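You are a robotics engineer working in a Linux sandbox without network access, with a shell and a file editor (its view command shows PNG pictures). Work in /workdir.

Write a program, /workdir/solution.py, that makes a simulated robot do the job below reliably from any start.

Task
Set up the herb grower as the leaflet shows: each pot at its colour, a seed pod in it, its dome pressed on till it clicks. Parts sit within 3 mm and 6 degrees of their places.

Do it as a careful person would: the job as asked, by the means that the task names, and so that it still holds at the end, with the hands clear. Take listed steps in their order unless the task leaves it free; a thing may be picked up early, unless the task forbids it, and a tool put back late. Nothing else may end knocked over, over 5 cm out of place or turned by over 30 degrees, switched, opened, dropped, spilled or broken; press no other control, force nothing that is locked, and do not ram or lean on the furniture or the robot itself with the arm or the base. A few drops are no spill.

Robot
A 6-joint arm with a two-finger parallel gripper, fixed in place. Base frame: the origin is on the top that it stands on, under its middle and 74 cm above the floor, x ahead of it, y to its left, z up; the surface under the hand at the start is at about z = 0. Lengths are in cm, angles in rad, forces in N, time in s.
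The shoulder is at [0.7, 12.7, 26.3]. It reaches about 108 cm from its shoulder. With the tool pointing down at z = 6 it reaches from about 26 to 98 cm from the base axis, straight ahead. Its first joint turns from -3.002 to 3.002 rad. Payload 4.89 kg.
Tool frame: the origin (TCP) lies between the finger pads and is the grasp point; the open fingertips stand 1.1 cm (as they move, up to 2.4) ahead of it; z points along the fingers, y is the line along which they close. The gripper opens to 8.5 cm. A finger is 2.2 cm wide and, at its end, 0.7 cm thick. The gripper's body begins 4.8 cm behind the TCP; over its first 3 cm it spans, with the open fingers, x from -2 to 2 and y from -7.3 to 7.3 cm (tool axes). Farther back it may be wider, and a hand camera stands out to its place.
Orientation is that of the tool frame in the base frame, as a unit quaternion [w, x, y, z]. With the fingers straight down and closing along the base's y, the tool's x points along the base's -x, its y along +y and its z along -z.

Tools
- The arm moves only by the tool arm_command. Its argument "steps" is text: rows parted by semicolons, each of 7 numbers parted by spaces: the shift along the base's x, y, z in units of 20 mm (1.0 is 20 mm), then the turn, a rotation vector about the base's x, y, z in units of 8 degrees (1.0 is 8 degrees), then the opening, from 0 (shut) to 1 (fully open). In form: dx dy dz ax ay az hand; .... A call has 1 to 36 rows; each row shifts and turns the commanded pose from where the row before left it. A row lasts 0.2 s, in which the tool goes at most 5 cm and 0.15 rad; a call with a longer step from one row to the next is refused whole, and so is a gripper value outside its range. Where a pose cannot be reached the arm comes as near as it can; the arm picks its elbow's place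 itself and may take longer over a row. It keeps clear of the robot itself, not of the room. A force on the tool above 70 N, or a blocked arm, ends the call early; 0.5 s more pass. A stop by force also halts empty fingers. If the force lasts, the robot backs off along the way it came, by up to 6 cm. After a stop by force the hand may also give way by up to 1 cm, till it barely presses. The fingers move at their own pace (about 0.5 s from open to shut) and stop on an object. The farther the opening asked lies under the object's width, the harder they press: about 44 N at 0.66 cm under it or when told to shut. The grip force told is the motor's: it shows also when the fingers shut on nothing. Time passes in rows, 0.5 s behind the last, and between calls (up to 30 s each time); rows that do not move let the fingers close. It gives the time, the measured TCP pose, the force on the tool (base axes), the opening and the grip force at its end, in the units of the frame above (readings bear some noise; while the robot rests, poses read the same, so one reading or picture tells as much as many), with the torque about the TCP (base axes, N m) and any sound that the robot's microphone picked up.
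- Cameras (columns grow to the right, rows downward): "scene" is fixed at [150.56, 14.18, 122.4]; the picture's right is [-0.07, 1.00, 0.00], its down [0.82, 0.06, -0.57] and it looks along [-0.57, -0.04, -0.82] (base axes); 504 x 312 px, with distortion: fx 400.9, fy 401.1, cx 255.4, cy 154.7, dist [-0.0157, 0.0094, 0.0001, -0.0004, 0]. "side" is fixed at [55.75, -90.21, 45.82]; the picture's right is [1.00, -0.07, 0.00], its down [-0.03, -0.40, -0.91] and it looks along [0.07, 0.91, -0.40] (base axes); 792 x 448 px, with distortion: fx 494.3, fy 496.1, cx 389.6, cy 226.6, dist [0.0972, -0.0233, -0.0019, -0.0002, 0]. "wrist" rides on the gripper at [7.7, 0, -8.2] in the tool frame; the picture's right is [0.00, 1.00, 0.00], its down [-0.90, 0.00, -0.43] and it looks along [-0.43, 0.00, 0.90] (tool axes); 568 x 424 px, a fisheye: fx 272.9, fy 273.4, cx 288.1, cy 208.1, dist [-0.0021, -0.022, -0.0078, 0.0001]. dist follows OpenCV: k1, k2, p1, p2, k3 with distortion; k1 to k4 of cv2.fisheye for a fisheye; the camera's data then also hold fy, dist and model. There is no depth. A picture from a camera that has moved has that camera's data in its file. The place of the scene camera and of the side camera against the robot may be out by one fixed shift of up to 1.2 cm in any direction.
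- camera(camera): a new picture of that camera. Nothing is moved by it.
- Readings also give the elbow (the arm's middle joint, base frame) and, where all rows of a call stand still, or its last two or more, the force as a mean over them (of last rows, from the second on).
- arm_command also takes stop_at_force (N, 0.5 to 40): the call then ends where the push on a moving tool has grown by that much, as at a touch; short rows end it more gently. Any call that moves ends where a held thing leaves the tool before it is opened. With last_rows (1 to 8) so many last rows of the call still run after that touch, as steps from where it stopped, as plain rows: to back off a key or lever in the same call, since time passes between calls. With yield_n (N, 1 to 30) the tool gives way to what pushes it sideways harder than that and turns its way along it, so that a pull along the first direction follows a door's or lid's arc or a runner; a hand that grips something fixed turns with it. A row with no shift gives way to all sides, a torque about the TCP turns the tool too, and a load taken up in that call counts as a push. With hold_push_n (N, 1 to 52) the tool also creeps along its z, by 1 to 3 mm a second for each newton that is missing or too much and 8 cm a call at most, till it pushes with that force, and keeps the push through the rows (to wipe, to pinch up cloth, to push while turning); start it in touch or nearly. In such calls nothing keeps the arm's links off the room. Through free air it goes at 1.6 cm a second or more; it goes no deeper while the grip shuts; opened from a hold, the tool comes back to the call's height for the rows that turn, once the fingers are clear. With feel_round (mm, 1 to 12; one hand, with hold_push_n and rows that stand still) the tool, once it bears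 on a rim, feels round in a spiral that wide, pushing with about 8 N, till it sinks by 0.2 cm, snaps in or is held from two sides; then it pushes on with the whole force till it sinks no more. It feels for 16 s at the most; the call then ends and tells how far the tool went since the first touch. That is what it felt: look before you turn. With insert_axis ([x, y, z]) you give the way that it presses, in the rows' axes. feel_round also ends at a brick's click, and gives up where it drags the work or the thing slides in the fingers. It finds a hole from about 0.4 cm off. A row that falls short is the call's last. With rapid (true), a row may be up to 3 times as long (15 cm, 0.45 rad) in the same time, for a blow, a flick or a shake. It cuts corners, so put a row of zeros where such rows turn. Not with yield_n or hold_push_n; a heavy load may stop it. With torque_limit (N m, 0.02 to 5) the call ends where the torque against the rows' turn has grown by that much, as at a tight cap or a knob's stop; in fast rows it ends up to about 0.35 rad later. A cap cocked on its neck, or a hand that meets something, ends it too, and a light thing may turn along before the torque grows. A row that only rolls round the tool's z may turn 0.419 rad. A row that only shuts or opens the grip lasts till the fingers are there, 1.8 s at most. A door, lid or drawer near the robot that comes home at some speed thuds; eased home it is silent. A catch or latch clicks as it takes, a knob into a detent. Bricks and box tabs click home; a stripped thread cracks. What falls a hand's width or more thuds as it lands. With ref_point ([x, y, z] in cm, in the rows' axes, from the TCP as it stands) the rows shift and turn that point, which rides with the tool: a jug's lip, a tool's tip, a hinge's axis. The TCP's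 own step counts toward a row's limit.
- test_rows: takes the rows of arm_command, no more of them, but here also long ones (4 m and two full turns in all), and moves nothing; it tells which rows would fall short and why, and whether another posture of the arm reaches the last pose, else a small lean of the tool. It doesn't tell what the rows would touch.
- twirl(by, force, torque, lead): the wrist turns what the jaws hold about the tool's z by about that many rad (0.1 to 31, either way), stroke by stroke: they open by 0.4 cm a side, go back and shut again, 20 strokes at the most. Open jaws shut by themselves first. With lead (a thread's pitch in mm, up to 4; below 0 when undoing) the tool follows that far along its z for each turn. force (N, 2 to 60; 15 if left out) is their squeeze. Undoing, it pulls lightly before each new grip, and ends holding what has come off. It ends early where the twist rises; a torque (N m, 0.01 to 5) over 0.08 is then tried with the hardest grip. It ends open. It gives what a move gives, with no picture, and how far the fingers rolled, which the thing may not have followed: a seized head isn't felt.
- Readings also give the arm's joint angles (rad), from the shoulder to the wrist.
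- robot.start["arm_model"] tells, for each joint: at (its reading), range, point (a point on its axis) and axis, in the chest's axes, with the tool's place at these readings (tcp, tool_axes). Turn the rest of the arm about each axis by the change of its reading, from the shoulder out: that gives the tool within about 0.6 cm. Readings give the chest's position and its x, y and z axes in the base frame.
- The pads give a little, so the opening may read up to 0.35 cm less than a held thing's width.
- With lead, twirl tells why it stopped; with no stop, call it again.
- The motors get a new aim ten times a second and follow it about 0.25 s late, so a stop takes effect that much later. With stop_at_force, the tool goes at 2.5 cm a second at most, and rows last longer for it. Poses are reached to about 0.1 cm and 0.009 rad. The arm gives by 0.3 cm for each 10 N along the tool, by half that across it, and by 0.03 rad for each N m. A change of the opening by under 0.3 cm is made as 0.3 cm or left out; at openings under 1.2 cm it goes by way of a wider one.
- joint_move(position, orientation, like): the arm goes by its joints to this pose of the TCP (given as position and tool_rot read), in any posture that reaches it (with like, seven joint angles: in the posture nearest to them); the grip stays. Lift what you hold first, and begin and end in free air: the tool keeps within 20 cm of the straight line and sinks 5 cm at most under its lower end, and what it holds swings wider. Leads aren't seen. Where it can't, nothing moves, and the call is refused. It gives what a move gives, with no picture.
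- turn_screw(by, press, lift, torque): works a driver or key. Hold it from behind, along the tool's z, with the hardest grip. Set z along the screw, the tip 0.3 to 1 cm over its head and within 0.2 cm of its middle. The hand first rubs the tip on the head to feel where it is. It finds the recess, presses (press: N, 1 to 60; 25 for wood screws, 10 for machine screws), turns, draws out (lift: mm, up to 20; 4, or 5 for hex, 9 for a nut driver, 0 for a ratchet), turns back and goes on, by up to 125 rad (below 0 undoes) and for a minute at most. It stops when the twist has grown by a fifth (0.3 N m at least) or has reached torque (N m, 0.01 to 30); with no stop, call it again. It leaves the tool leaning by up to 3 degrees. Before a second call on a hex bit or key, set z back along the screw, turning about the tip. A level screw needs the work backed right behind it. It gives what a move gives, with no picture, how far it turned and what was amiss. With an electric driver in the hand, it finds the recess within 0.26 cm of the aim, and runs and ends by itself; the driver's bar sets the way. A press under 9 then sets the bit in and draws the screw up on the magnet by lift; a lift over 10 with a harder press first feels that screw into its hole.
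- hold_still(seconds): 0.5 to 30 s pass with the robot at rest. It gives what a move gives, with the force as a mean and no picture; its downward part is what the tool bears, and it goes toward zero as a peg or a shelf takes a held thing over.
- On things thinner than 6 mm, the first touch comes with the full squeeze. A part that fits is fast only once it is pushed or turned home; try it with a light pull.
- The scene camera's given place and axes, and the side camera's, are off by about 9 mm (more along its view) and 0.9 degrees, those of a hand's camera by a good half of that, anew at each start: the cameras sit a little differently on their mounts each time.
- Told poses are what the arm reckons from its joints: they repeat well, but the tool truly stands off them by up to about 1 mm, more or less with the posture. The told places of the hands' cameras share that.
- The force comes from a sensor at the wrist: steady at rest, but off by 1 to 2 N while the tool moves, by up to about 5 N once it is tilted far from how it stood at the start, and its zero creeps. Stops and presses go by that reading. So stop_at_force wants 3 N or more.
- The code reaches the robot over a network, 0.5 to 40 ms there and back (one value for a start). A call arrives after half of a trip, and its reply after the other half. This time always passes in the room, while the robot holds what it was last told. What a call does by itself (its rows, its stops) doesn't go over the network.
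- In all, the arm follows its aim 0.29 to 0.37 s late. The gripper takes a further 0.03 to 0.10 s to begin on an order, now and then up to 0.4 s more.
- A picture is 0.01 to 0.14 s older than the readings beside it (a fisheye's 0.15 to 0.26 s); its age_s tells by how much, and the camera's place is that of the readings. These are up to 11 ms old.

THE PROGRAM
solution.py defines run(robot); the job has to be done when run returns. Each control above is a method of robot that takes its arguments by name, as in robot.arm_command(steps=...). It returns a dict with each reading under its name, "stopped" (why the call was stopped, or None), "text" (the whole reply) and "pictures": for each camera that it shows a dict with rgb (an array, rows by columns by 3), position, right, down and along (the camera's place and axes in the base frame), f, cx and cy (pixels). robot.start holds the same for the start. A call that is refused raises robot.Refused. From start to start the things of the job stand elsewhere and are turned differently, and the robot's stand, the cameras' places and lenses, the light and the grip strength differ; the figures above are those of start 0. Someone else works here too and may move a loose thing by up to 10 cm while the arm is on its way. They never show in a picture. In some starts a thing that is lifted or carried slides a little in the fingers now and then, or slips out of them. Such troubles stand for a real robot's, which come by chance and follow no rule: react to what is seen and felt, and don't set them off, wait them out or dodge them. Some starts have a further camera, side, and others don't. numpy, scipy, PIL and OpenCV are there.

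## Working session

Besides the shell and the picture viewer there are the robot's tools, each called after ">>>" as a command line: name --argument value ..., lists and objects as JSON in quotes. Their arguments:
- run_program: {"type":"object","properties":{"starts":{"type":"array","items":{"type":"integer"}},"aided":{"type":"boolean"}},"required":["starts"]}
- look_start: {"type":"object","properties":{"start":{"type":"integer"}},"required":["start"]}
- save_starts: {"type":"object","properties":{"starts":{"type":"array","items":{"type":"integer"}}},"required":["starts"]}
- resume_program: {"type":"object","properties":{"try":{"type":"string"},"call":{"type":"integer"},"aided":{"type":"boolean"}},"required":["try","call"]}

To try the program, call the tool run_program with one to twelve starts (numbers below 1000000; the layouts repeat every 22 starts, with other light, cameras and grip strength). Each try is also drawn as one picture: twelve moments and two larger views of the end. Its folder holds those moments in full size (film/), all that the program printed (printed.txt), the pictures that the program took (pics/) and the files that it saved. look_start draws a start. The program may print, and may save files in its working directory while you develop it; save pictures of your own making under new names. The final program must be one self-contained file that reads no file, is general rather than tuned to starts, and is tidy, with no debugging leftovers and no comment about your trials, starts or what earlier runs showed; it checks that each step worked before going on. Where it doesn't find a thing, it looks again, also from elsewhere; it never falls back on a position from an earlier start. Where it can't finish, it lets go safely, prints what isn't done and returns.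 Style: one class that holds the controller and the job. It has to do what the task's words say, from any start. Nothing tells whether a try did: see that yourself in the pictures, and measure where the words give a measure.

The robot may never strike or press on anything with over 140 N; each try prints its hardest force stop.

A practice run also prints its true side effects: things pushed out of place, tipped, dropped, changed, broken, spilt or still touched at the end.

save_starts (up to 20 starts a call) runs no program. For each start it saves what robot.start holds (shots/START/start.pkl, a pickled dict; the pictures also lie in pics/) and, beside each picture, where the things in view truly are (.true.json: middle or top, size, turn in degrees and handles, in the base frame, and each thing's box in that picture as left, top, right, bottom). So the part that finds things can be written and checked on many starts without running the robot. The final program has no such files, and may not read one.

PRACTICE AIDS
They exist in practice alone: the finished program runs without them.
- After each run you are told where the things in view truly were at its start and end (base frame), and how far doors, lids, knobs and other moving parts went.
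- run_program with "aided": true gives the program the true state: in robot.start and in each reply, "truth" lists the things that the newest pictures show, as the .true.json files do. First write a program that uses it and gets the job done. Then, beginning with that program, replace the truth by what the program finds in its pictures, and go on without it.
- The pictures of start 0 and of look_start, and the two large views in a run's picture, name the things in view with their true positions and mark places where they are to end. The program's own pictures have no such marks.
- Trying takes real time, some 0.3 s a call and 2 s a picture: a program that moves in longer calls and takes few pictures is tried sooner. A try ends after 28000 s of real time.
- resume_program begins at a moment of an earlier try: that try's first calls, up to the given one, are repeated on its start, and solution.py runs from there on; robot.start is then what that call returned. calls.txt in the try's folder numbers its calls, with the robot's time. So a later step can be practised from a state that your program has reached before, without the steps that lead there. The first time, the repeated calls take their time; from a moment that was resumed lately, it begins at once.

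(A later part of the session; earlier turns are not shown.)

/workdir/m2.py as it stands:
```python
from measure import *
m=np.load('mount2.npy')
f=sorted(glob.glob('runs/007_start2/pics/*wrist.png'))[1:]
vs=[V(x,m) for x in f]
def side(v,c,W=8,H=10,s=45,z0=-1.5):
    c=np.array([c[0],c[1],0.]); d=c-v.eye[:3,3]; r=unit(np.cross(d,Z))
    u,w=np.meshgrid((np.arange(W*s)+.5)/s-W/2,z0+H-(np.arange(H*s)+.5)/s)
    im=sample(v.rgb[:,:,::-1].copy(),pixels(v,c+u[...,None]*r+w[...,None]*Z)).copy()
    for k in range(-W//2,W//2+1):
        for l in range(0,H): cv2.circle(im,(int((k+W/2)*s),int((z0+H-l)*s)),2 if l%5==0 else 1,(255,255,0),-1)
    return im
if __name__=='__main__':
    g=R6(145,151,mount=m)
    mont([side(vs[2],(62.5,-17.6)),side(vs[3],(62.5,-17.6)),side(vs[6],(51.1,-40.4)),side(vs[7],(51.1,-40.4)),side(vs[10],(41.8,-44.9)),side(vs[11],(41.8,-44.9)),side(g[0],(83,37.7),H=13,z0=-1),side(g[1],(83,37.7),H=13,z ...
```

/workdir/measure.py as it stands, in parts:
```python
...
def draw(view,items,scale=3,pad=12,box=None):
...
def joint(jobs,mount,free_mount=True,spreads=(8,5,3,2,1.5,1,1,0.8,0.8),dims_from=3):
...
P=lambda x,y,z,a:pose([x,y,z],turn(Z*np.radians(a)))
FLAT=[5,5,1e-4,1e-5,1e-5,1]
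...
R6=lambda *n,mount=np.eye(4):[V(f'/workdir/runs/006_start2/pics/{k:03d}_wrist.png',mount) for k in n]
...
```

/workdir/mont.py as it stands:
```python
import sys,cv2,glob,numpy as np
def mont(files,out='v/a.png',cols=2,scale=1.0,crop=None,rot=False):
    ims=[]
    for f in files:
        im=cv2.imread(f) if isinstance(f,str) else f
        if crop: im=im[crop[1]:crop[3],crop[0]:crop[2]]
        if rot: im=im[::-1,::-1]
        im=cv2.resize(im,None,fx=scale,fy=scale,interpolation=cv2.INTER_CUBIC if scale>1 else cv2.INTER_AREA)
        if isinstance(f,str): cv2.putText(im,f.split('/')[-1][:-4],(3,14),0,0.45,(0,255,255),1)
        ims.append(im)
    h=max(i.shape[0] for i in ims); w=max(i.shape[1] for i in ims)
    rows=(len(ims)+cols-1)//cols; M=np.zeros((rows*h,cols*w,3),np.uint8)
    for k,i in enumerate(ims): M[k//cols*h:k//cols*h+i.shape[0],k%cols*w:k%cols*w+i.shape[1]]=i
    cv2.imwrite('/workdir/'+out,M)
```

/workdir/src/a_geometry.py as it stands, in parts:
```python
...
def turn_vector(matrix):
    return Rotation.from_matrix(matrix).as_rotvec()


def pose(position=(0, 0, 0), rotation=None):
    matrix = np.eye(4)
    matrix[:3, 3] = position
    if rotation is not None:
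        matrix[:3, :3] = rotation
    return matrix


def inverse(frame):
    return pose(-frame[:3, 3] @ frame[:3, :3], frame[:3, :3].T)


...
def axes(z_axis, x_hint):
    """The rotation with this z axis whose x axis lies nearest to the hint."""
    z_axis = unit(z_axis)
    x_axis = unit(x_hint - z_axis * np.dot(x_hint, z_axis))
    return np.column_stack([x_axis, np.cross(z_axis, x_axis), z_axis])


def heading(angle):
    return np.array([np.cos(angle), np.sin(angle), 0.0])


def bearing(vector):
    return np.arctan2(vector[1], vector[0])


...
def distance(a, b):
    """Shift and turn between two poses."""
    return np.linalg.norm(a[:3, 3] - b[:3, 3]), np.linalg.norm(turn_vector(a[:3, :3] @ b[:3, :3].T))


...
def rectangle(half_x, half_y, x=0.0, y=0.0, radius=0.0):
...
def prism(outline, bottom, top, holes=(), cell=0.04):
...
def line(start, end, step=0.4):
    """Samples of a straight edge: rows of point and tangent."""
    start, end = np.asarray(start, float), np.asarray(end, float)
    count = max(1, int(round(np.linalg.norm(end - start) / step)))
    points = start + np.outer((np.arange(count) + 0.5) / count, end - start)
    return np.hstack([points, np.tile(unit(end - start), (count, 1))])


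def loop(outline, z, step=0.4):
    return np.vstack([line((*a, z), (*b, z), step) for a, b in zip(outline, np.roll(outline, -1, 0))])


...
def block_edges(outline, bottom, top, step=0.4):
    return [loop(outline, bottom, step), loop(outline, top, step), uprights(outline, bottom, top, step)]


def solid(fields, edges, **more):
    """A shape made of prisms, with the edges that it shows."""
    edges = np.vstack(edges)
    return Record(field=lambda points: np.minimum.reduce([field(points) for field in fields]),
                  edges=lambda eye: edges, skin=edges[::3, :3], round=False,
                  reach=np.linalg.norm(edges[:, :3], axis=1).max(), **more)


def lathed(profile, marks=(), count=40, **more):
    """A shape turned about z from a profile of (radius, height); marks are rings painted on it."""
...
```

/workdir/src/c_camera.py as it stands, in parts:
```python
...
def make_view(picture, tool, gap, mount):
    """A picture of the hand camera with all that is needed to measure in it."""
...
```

View /workdir/v/a.png

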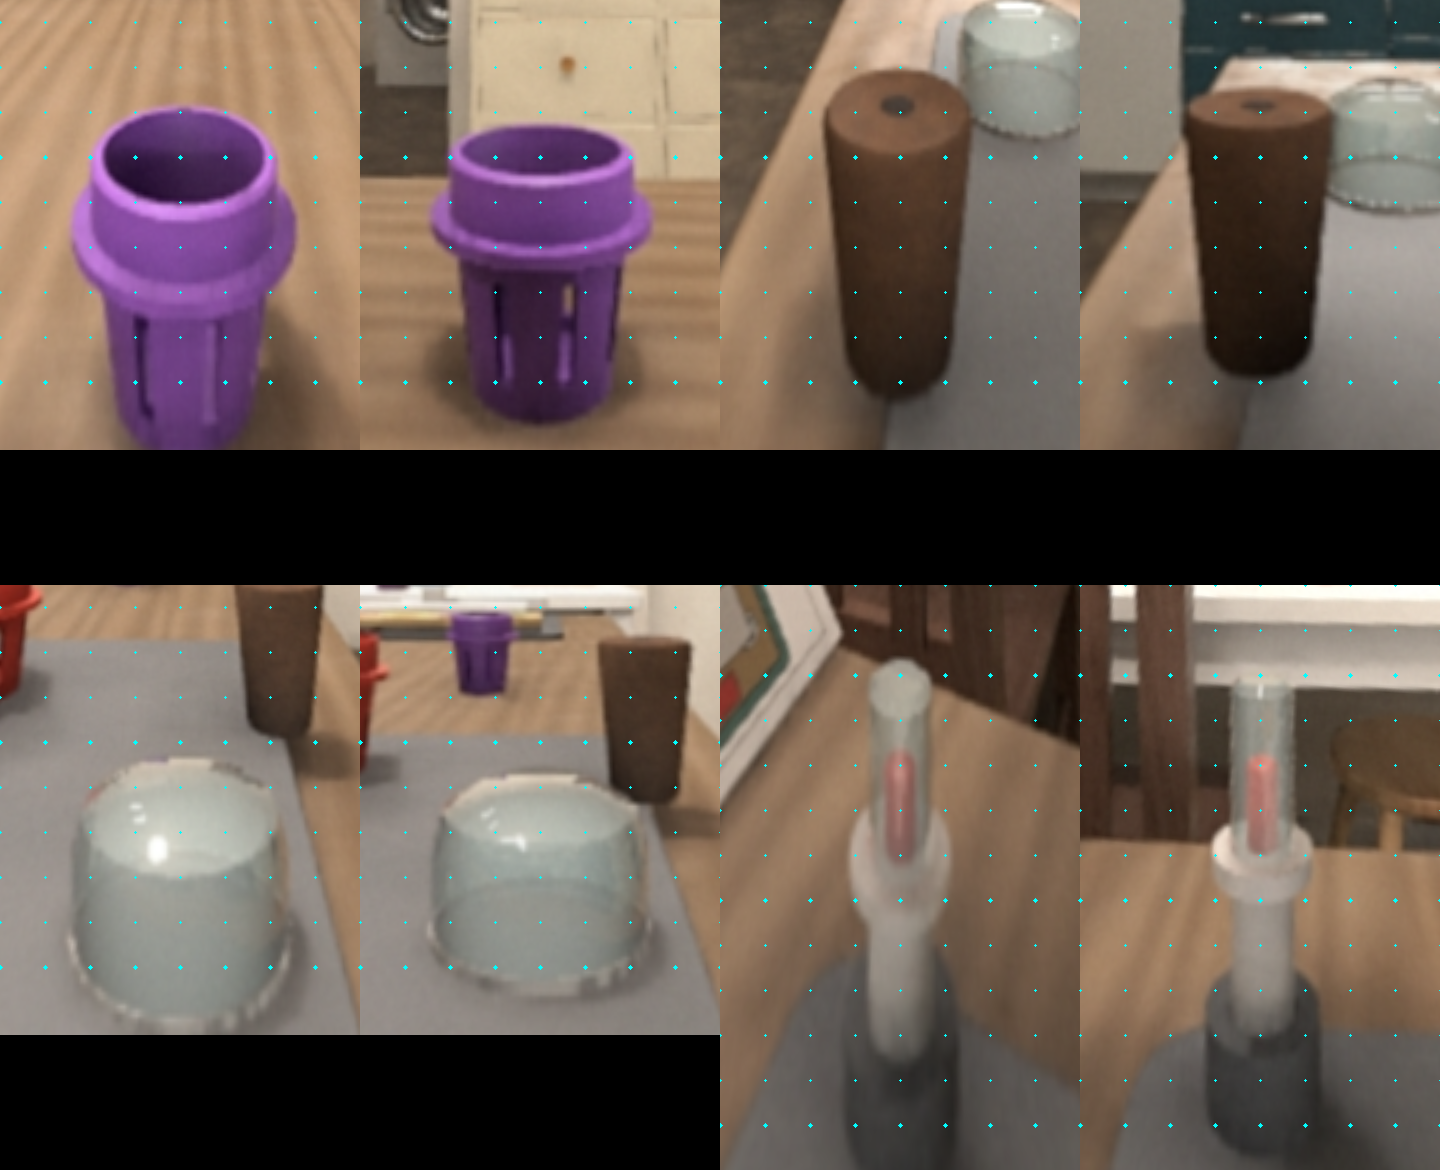

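```bash
cd /workdir && cat > m3.py <<'EOF'
from m2 import *
def pot(d): return lathed([(0,0),(d['rb'],0),(d['rt'],d['f0']),(d['rf'],d['f0']),(d['rf'],d['f1']),(d['rn'],d['f1']),(d['rn'],5.2),(d['ri'],5.2),(d['rib'],.2),(0,.2)])
def pod(d): return lathed([(0,0),(d['rb'],0),(d['rt'],5.4),(0,5.4)],marks=[(d['dot'],5.4)])
def dome(d): return lathed([(0,0),(d['rr'],0),(d['rr'],.2),(d['r0'],.3),(d['r1'],d['z1']),(d['r2'],d['z2']),(1.2,d['z3']),(0,3.4)])
def gauge(d): return lathed([(0,-1e-3),(d['rc'],0),(d['rc'],d['zc']),(d['rs'],d['zc']),(d['rs'],d['f0']),(d['rf'],d['f0']),(d['rf'],d['f1']),(d['rt'],d['f1']),(d['rt'],9.2),(0,9.2)])
def post(d):
    o=rectangle(d['l'],d['w']); return solid([prism(o,0,1.6)],block_edges(o,0,1.6))
def lamp(d):
    bar=rectangle(d['bx'],d['by'],0,d['y'],.4); cap=rectangle(d['c'],d['c'],0,d['cy']); nk=rectangle(d['n'],2,0,1)
    return solid([prism(bar,d['b0'],d['b1']),prism(cap,d['c0'],3.6),prism(nk,0.1,d['n1'])],[loop(bar,d['b1']),loop(bar,d['b0'])]+block_edges(cap,d['c0'],3.6)+[line((s*d['n'],0,d['n1']),(s*d['n'],1.6,d['n1'])) for s in (-1,1)])
RND=[5,5,1e-4,1e-5,1e-5,1e-5]
J=[dict(make=pot,d=dict(rb=1.5,rt=1.85,f0=3.6,f1=3.9,rf=2.35,rn=2.0,ri=1.8,rib=1.3),pose=P(62.5,-17.6,0,0),slack=RND,views=vs[0:4]),
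dict(make=pod,d=dict(rb=1.15,rt=1.6,dot=.35),pose=P(51.1,-40.4,.8,0),slack=RND,views=vs[4:8]),
dict(make=dome,d=dict(rr=2.37,r0=2.28,r1=2.22,z1=2.3,r2=2.0,z2=2.9,z3=3.25),pose=P(41.8,-44.9,.8,0),slack=RND,views=vs[8:12]),
dict(make=gauge,d=dict(rc=1.25,zc=1.8,rs=.68,f0=4.8,f1=5.2,rf=1.1,rt=.68),pose=P(83,37.7,.8,0),slack=RND,views=R6(145,151,156,mount=m)),
dict(make=post,d=dict(l=10,w=.8),pose=P(96.3,24.9,1.6,136),slack=FLAT,views=R6(127,133,139,145,151,156,mount=m)+vs[12:13]),
dict(make=lamp,d=dict(bx=12.5,by=2.2,y=-2.2,c=1.35,cy=3.1,n=1,b0=0,b1=1.2,c0=0,n1=1.2),pose=P(87.1,22.4,1.6,-44),slack=FLAT,views=R6(121,127,133,139,145,156,mount=m)+vs[12:13])]
for j in J: j['free']=list(j['d'])
joint(J,m,False,spreads=(4,3,2,1.5,1,0.8,0.8),dims_from=1)
ims=[draw(j['views'][k],[(j['make'](j['d']),j['pose'])],s) for j,k,s in [(J[0],2,4),(J[0],3,4),(J[1],2,4),(J[2],1,4),(J[2],3,4),(J[3],1,3)]]
mont(ims,cols=3)
mont([draw(J[5]['views'][k],[(j['make'](j['d']),j['pose']) for j in J[4:]],2) for k in (1,2,3)],'v/b.png',cols=2)
EOF
python3 m3.py
```

```text
pot [ 62.552 -17.675  -0.   ] [-0. -0.  0.] {'rb': 1.517, 'rt': 1.965, 'f0': 3.582, 'f1': 3.857, 'rf': 2.449, 'rn': 2.029, 'ri': 1.776, 'rib': 1.329} [0.7, 0.57, 0.67, 0.69]
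pod [ 51.132 -40.451   0.8  ] [ 0.  0. -0.] {'rb': 1.165, 'rt': 1.66, 'dot': 0.371} [0.79, 0.51, 0.64, 0.64]
dome [ 41.778 -44.927   0.8  ] [-0. -0. -0.] {'rr': 2.429, 'r0': 2.464, 'r1': 2.223, 'z1': 2.248, 'r2': 2.138, 'z2': 2.769, 'z3': 3.164} [0.69, 0.7, 0.49, 0.49]
gauge [82.993 37.616  0.8  ] [-0. -0. -0.] {'rc': 1.266, 'zc': 1.9, 'rs': 0.698, 'f0': 4.939, 'f1': 5.466, 'rf': 1.102, 'rt': 0.706} [0.44, 0.55, 0.52]
post [96.283 24.816  1.6  ] [ -0.    -0.   136.28] {'l': 9.96, 'w': 0.743} [0.62, 0.63, 0.66, 0.7, 0.6, 0.64, 0.68]
lamp [87.059 22.349  1.6  ] [ -0.    -0.   -43.76] {'bx': 12.465, 'by': 2.167, 'y': -2.191, 'c': 1.381, 'cy': 3.092, 'n': 1.076, 'b0': 0.254, 'b1': 1.184, 'c0': -0.024, 'n1': 1.382} [0.65, 0.83, 0.67, 0.76, 0.79, 0.72, 0.88]
mount [-0.268 -0.117  0.981] [-0.045 -0.052 -0.151]
```

View /workdir/v/a.png

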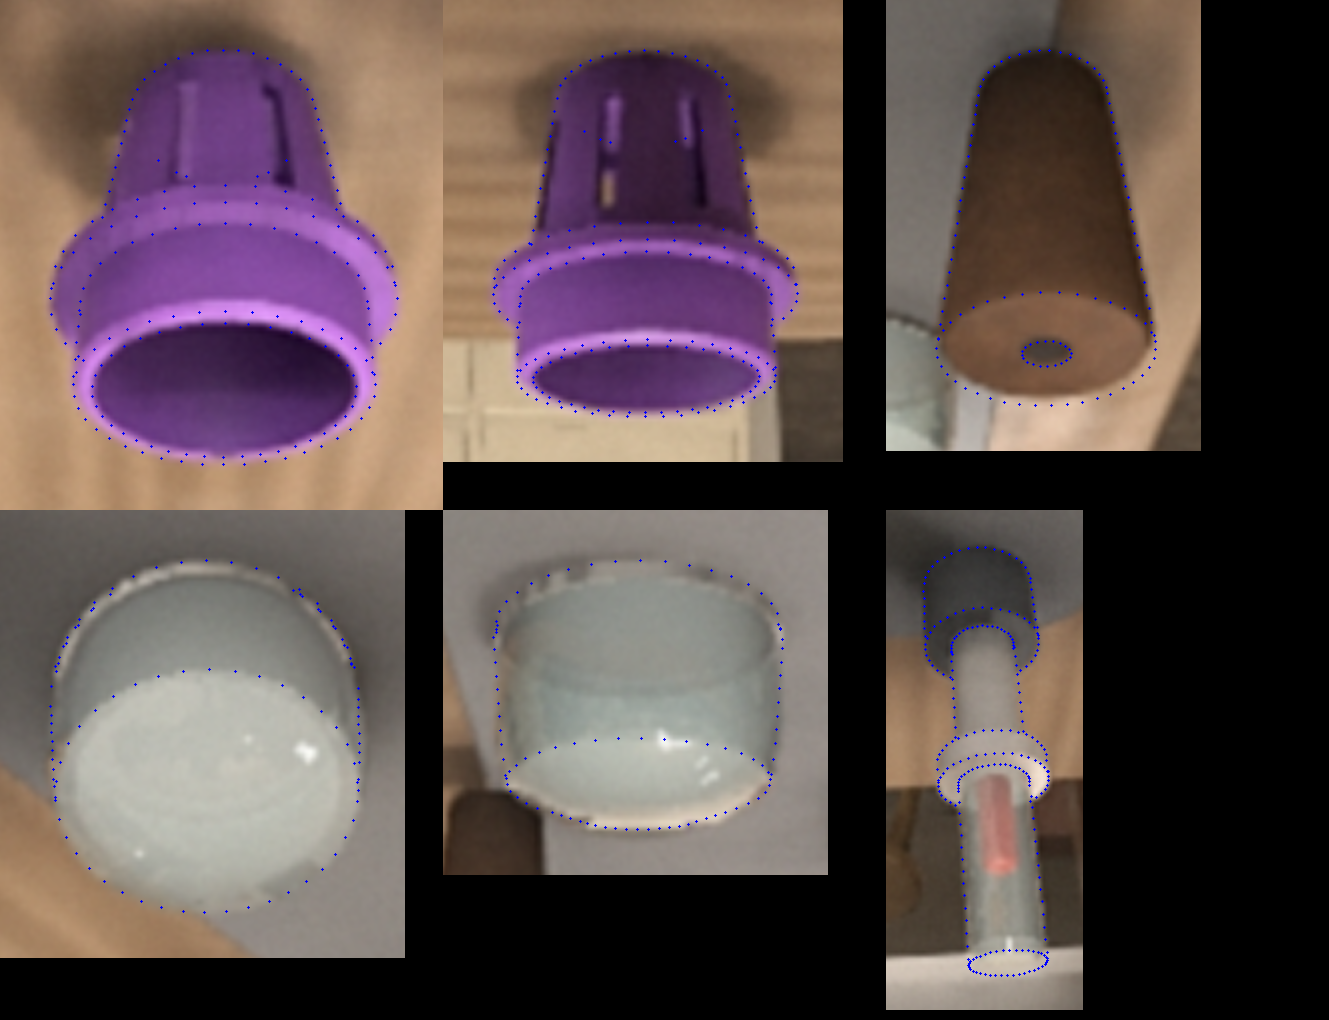

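View /workdir/v/b.png

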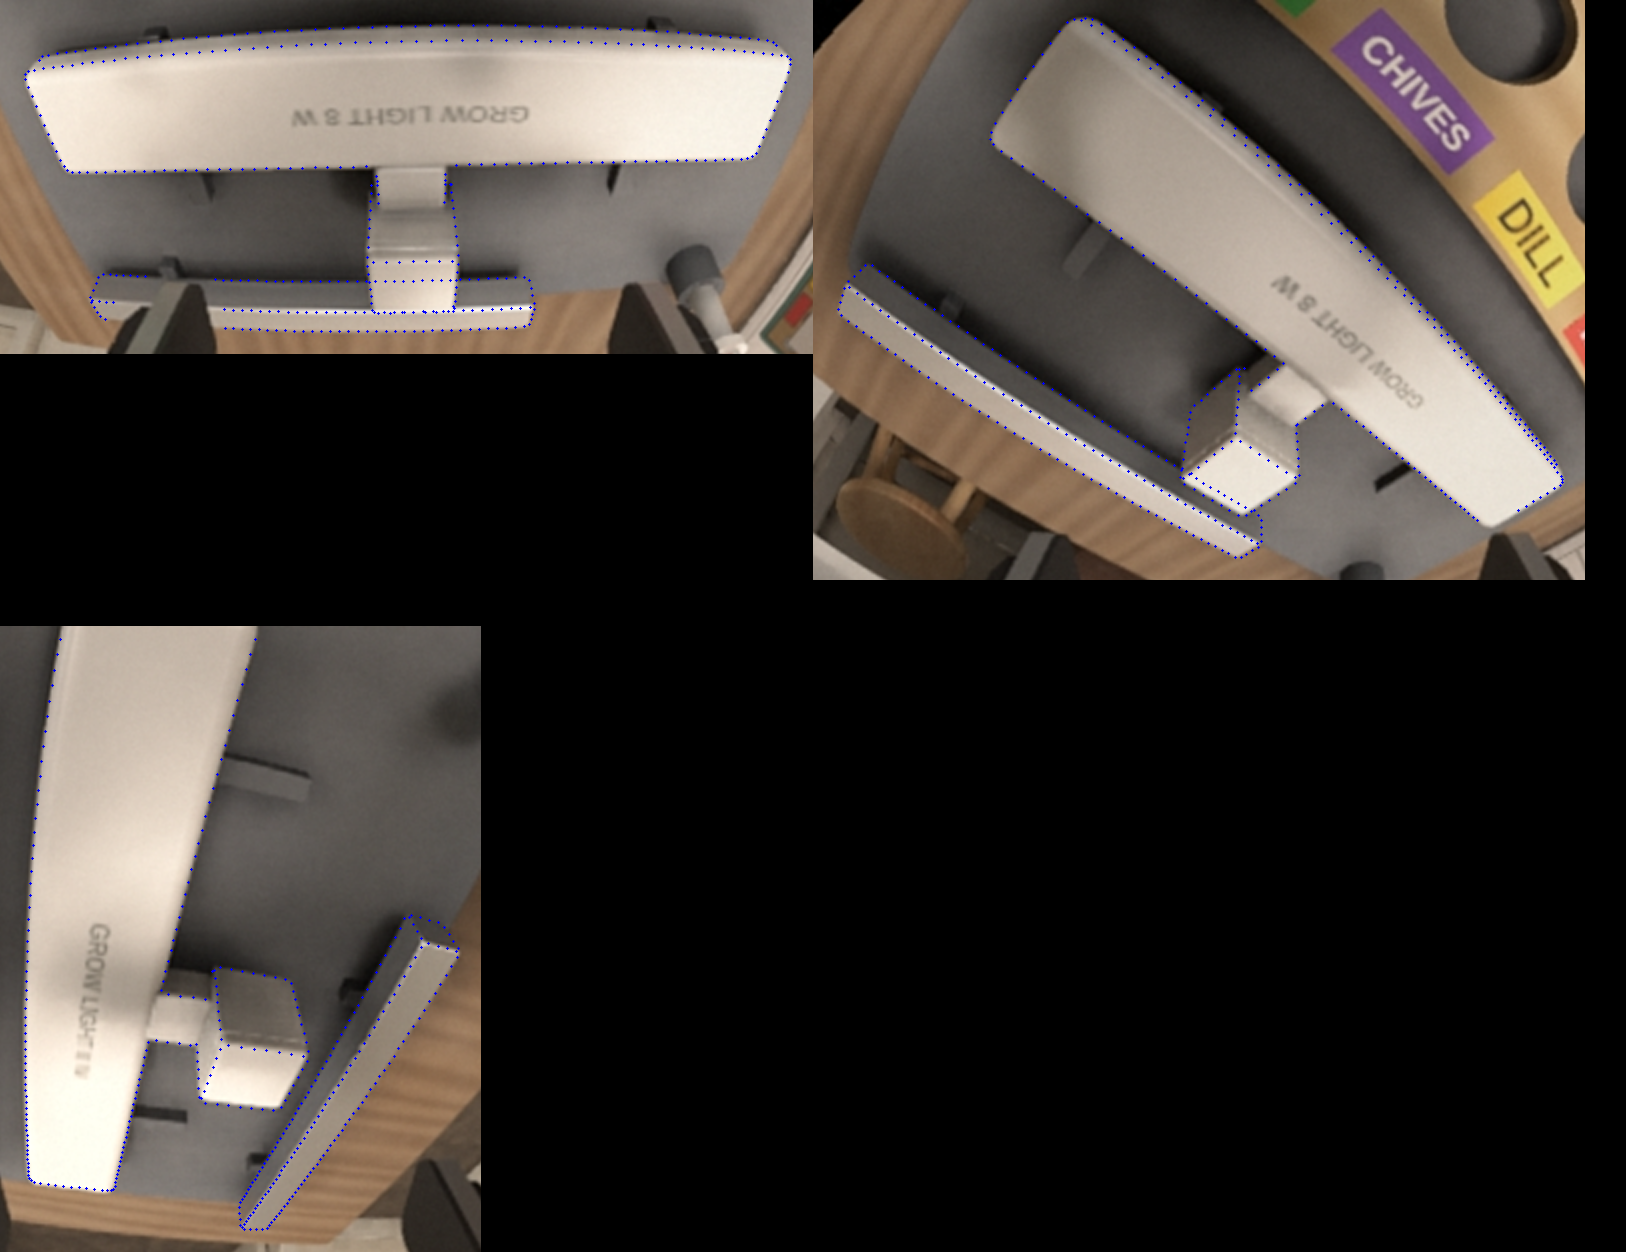

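```bash
cd /workdir
cat > src/e_arm.py <<'EOF'

class Gardener:
    """Sets up the herb grower in the leaflet's order, with the hand camera as its eye."""

    def __init__(self, robot):
        self.robot = robot
        self.read(robot.start)
        self.opening = FULL_GAP
        self.mount = np.eye(4)
        self.things, self.fixtures, self.views = [], [], []
        self.held = None
        self.learn_arm(robot.start)

    # ------------------------------------------------------------ the arm's geometry

    def learn_arm(self, start):
        model = start["arm_model"]
        points, spins = np.array(model["point"]), np.array(model["axis"])
        side = spins[1]
        in_plane = points - np.outer(points @ side, side)
        self.shoulder = points[0] + start["chest position"]
        self.upper_arm = np.linalg.norm(in_plane[3] - in_plane[1])
        self.forearm = np.linalg.norm(in_plane[4] - in_plane[3])
        self.side_step = (points[5] - points[0]) @ side
        self.wrist_step = (points[5] - points[6]) @ spins[5]
        self.hand_length = (model["tcp"] - points[5]) @ spins[6]
        self.limits = np.delete(np.array(model["range"]), 2, 0) + (0.06, -0.06)
        self.limits[4] = (0.35, np.pi - 0.35)
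        picture = start["pictures"]["wrist"]
        self.camera_in_tool = inverse(self.tool) @ make_view(picture, self.tool, self.gap, self.mount).told

    def joints(self, frame):
        """The joint angles for a tool pose in the elbow-up posture, or None if it is out of reach."""
        x_axis, z_axis = frame[:3, 0], frame[:3, 2]
        wrist = frame[:3, 3] - self.hand_length * z_axis - self.shoulder
        spread = np.hypot(wrist[0], wrist[1])
        if spread < self.side_step + 4:
            return None
        pan = bearing(wrist) - np.arcsin(self.side_step / spread)
        out, side = heading(pan), heading(pan + np.pi / 2)
        slope = np.arctan2(-z_axis[2], z_axis @ out)
        link = np.sin(slope) * out + np.cos(slope) * Z
        target = wrist - self.wrist_step * link
        radius, height = target @ out, target[2]
        cosine = (radius ** 2 + height ** 2 - self.upper_arm ** 2 - self.forearm ** 2) / (
            2 * self.upper_arm * self.forearm)
        if abs(cosine) > 1:
            return None
        elbow = np.arccos(cosine)
        lift = np.arctan2(radius, height) - np.arctan2(self.forearm * np.sin(elbow),
                                                       self.upper_arm + self.forearm * cosine)
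        angles = np.array([pan, lift, elbow, lift + elbow + np.pi / 2 - slope, np.arccos(np.clip(z_axis @ side, -1, 1)),
                           np.arctan2(frame[:3, 1] @ link, -x_axis @ link)])
        return angles if np.all((angles > self.limits[:, 0]) & (angles < self.limits[:, 1])) else None

    def forward(self, angles):
        """The tool pose for these joint angles, and balls (centre, radius) that cover the forearm and the wrist."""
        pan, lift, elbow, pitch, swing, roll = angles
        out, side = heading(pan), heading(pan + np.pi / 2)
        slope = lift + elbow + np.pi / 2 - pitch
        upper, lower, link = (np.sin(a) * out + np.cos(a) * Z for a in (lift, lift + elbow, slope))
        z_axis = np.sin(swing) * np.cross(side, link) + np.cos(swing) * side
        x_axis = -np.cos(roll) * link - np.sin(roll) * np.cross(z_axis, link)
        end = self.shoulder + self.upper_arm * upper + self.forearm * lower
        bend = end + self.side_step * side
        tcp = bend + self.wrist_step * link + self.hand_length * z_axis
        centres = [end - 20 * lower, end - 10 * lower, end, (end + bend) / 2, bend, bend + self.wrist_step * link / 2]
        return (pose(tcp, np.column_stack([x_axis, np.cross(z_axis, x_axis), z_axis])),
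                np.column_stack([centres, np.full(len(centres), 5.5)]))

    # ------------------------------------------------------------ moving

    def read(self, reply):
        w, x, y, z = reply["tool_rot"]
        self.tool = pose(reply["position"], Rotation.from_quat([x, y, z, w]).as_matrix())
        self.gap, self.force = reply["finger_gap"], np.array(reply["ft_force"])
        self.reply = reply

    def rows(self, path, pace):
        """Rows that lead from where the tool stands through these poses, at most pace cm each."""
        rows, last = [], self.tool
        for frame in path:
            shift, spin = frame[:3, 3] - last[:3, 3], turn_vector(frame[:3, :3] @ last[:3, :3].T)
            count = int(max(np.linalg.norm(shift) / pace, np.linalg.norm(spin) / (0.035 * pace)) + 0.999) or 1
            numbers = [*(shift / 2 / count), *(np.degrees(spin) / 8 / count), self.opening / FULL_GAP]
            rows += [" ".join(f"{number:.5f}" for number in numbers)] * count
            last = frame
        return rows

    def follow(self, path, pace=4.0, **options):
        """Pass through these poses. Returns why the move was stopped, or None."""
        rows = self.rows(path, pace)
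        for first in range(0, len(rows), 36):
            self.read(self.robot.arm_command(steps=";".join(rows[first:first + 36]), **options))
            if self.reply["stopped"]:
                return self.reply["stopped"]
        return None

    def sweep(self, start, end):
        """Tool poses on the way from one pose to another when all joints turn evenly."""
        first, last = self.joints(start), self.joints(end)
        if first is None or last is None:
            return None
        fine = [self.forward(first + part * (last - first))[0] for part in np.linspace(0, 1, 7)]
        length = max(np.max(np.array(distance(a, b)) / (3.9, 0.135)) for a, b in zip(fine, fine[1:]))
        parts = np.linspace(0, 1, int(6 * length) + 2)[1:-1]
        return [self.forward(first + part * (last - first))[0] for part in parts] + [end]

    def camera_pose(self, target, direction, pitch, reach):
        """The tool pose that shows the target from this far, looking along direction and pitch away from plumb."""
        along = np.sin(pitch) * heading(direction) - np.cos(pitch) * Z
        eye = pose(target - reach * along, axes(along, heading(direction + np.pi / 2)))
        return eye @ inverse(self.camera_in_tool @ self.mount)

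    def picture(self):
        self.read(self.robot.hold_still(seconds=0.5))
        view = make_view(self.robot.camera(camera="wrist")["pictures"]["wrist"], self.tool, self.gap, self.mount)
        self.views = self.views[-30:] + [view]
        return view

EOF
cat > ex1.py <<'EOF'
FULL_GAP=8.5
def run(robot):
    import pickle,time
    g=Gardener(robot)
    print(g.upper_arm,g.forearm,g.side_step,g.wrist_step,g.hand_length,g.joints(g.tool),robot.start['joint angles'],distance(g.forward(g.joints(g.tool))[0],g.tool))
    g.follow([pose([*g.tool[:2,3],38],g.tool[:3,:3])])
    out=[]; err=0
    for r,az,p,h in [(32,45,.35,44),(32,0,.35,44),(32,-40,.35,44),(32,-80,.35,44),(55,-55,.3,42),(55,-25,.3,42),(55,5,.3,42),(55,35,.3,44),(74,30,.45,42),(74,8,.45,42)]:
        a=np.radians(az); eye=g.shoulder*(1,1,0)+r*heading(a)+h*Z
        f=g.camera_pose(eye,a,p,0)
        st=g.follow(g.sweep(g.tool,f))
        g.read(robot.hold_still(seconds=0.5))
        o=robot.camera(camera='wrist')
        out.append(dict(pic=o['pictures']['wrist'],tool=g.tool,gap=g.gap))
        err=max(err,np.abs(g.joints(g.tool)-np.delete(g.reply['joint angles'],2)).max(),distance(f,g.tool)[0]/10)
    print('err',err)
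    pickle.dump(out,open('survey.pkl','wb'))
EOF
cat src/a_geometry.py src/c_camera.py src/e_arm.py ex1.py > solution.py
```

```text
(no output)
```

>>> run_program --starts '[0]' --aided true

```text
start 0: the program ran to its end; ended at 36 s after 31 calls; force stops 0; side effects: none; picture: runs/008_start0/film.png
truly, at the start (base frame, cm): herb grower base middle [56.3, 8.7, 3.5], turned 45.0 degrees; bamboo deck middle [86.7, 20.3, 2.0], turned 138.0 degrees; water gauge middle [90.1, 43.9, 5.4], turned -132.0 degrees; green net pot middle [48.1, -15.5, 3.4], turned -135.0 degrees; peat seed pod middle [44.1, -20.0, 3.5], turned -52.0 degrees; purple net pot middle [67.8, -22.2, 2.1], turned 133.0 degrees; peat seed pod middle [56.2, -34.8, 3.5], turned 124.0 degrees; yellow net pot middle [42.6, -6.6, 3.4], turned 10.0 degrees; peat seed pod middle [20.4, -5.6, 2.7], turned 6.0 degrees; red net pot middle [53.7, -21.2, 3.4], turned -135.0 degrees; peat seed pod middle [51.6, -29.1, 3.5], turned 86.0 degrees; lamp post middle [103.7, 31.4, 2.4], turned 48.0 degrees; grow lamp middle [94.5, 28.8, 3.4], turned -42.0 degrees; seedling dome middle [38.9, -26.3, 2.5], turned -47.0 degrees; seedling dome middle [45.3, -40.9, 2.5], turned -175.0 degrees; seedling dome middle [31.5, -20.4, 2.5], turned 51.0 degrees
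truly, at the end (base frame, cm): herb grower base middle [56.3, 8.7, 3.5], turned 45.0 degrees; bamboo deck middle [86.7, 20.3, 2.0], turned 138.0 degrees; water gauge middle [90.1, 43.9, 5.4], turned -132.0 degrees; green net pot middle [48.1, -15.5, 3.4], turned -135.0 degrees; peat seed pod middle [44.1, -20.0, 3.5], turned -52.0 degrees; purple net pot middle [67.8, -22.2, 2.1], turned 133.0 degrees; peat seed pod middle [56.2, -34.8, 3.5], turned 124.0 degrees; yellow net pot middle [42.6, -6.6, 3.4], turned 10.0 degrees; peat seed pod middle [20.4, -5.6, 2.7], turned 6.0 degrees; red net pot middle [53.7, -21.2, 3.4], turned -135.0 degrees; peat seed pod middle [51.6, -29.1, 3.5], turned 86.0 degrees; lamp post middle [103.7, 31.4, 2.4], turned 48.0 degrees; grow lamp middle [94.5, 28.8, 3.4], turned -42.0 degrees; seedling dome middle [38.9, -26.3, 2.5], turned -47.0 degrees; seedling dome middle [45.3, -40.9, 2.5], turned -175.0 degrees; seedling dome middle [31.5, -20.4, 2.5], turned 51.0 degrees
42.505064333343455 39.20337337074319 13.395171 10.001811 24.199826 [ 0.39725444 -0.17749096  2.01226569  1.83292971  1.5700244   0.39525372] [0.396, -0.176, 0.0, 2.012, 1.833, 1.571, 0.396] (np.float64(3.552713678800501e-15), np.float64(5.003549517175186e-17))
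err 0.011281612787682431
```

```bash
cd /workdir && d=$(ls -d runs/* | tail -1) && ls $d && python3 -c "
from mont import *
mont(sorted(glob.glob('$d/pics/*wrist.png'))[1:],'v/a.png',4,0.72)"
```

```text
calls.txt
film
film.png
pics
printed.txt
solution.py
survey.pkl
```

View /workdir/v/a.png

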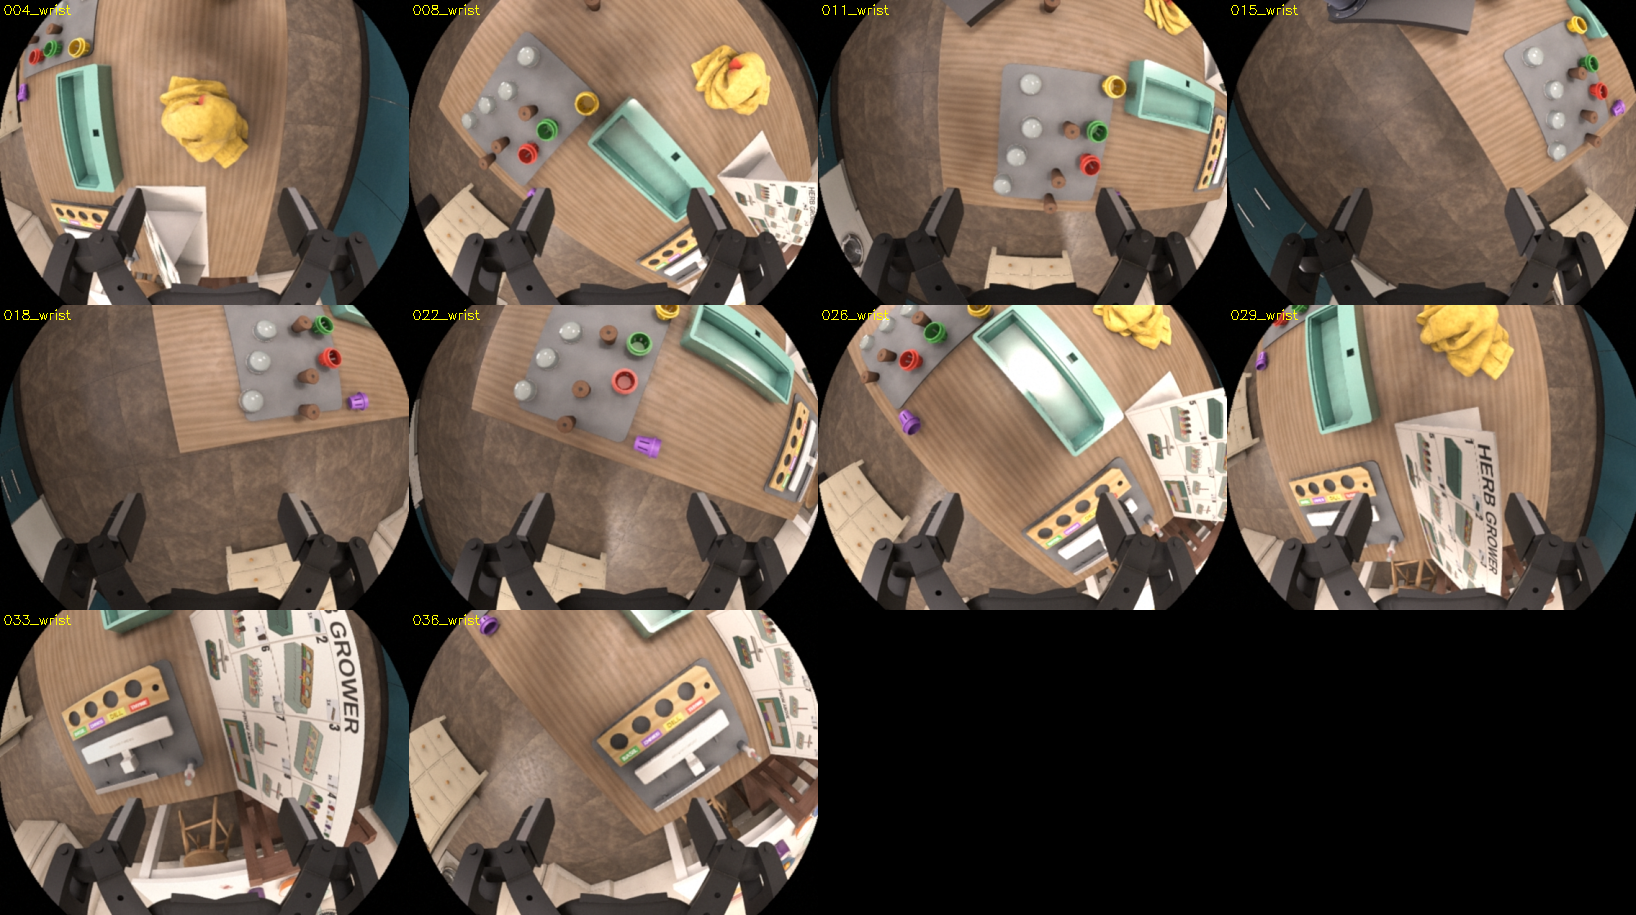

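```bash
cd /workdir && cat > ex1.py <<'EOF'
FULL_GAP=8.5
def run(robot):
    import pickle,time
    g=Gardener(robot)
    g.follow([pose([*g.tool[:2,3],38],g.tool[:3,:3])])
    out=[]
    def shot(f):
        st=g.follow(g.sweep(g.tool,f))
        if st: print(st)
        g.read(robot.hold_still(seconds=0.5))
        o=robot.camera(camera='wrist')
        out.append(dict(pic=o['pictures']['wrist'],tool=g.tool,gap=g.gap))
    for r,az,p,h in [(28,30,.2,44),(28,-15,.2,44),(28,-60,.2,44),(48,-52,.25,42),(48,-24,.25,42),(48,4,.25,42),(48,32,.25,44),(72,30,.45,42),(72,8,.45,42),(72,-14,.45,42)]:
        a=np.radians(az); shot(g.camera_pose(g.shoulder*(1,1,0)+r*heading(a)+h*Z,a,p,0))
    b=[t for t in robot.start['truth'] if 'base' in t['name']][0]; c=np.array(b['centre'])+(0,0,3.5)
    shot(g.camera_pose(c,0,0.4,38))
    for a,p in [(-1.7,0.55),(0,0.15),(1.7,0.55)]:
        g.follow([pose([*g.tool[:2,3],33],g.tool[:3,:3])])
        f=g.camera_pose(c,a,p,30); g.follow(g.sweep(g.tool,pose([*f[:2,3],33],f[:3,:3]))); shot(f)
    pickle.dump(out,open('survey.pkl','wb'))
EOF
cat src/a_geometry.py src/c_camera.py src/e_arm.py ex1.py > solution.py
```

```text
(no output)
```

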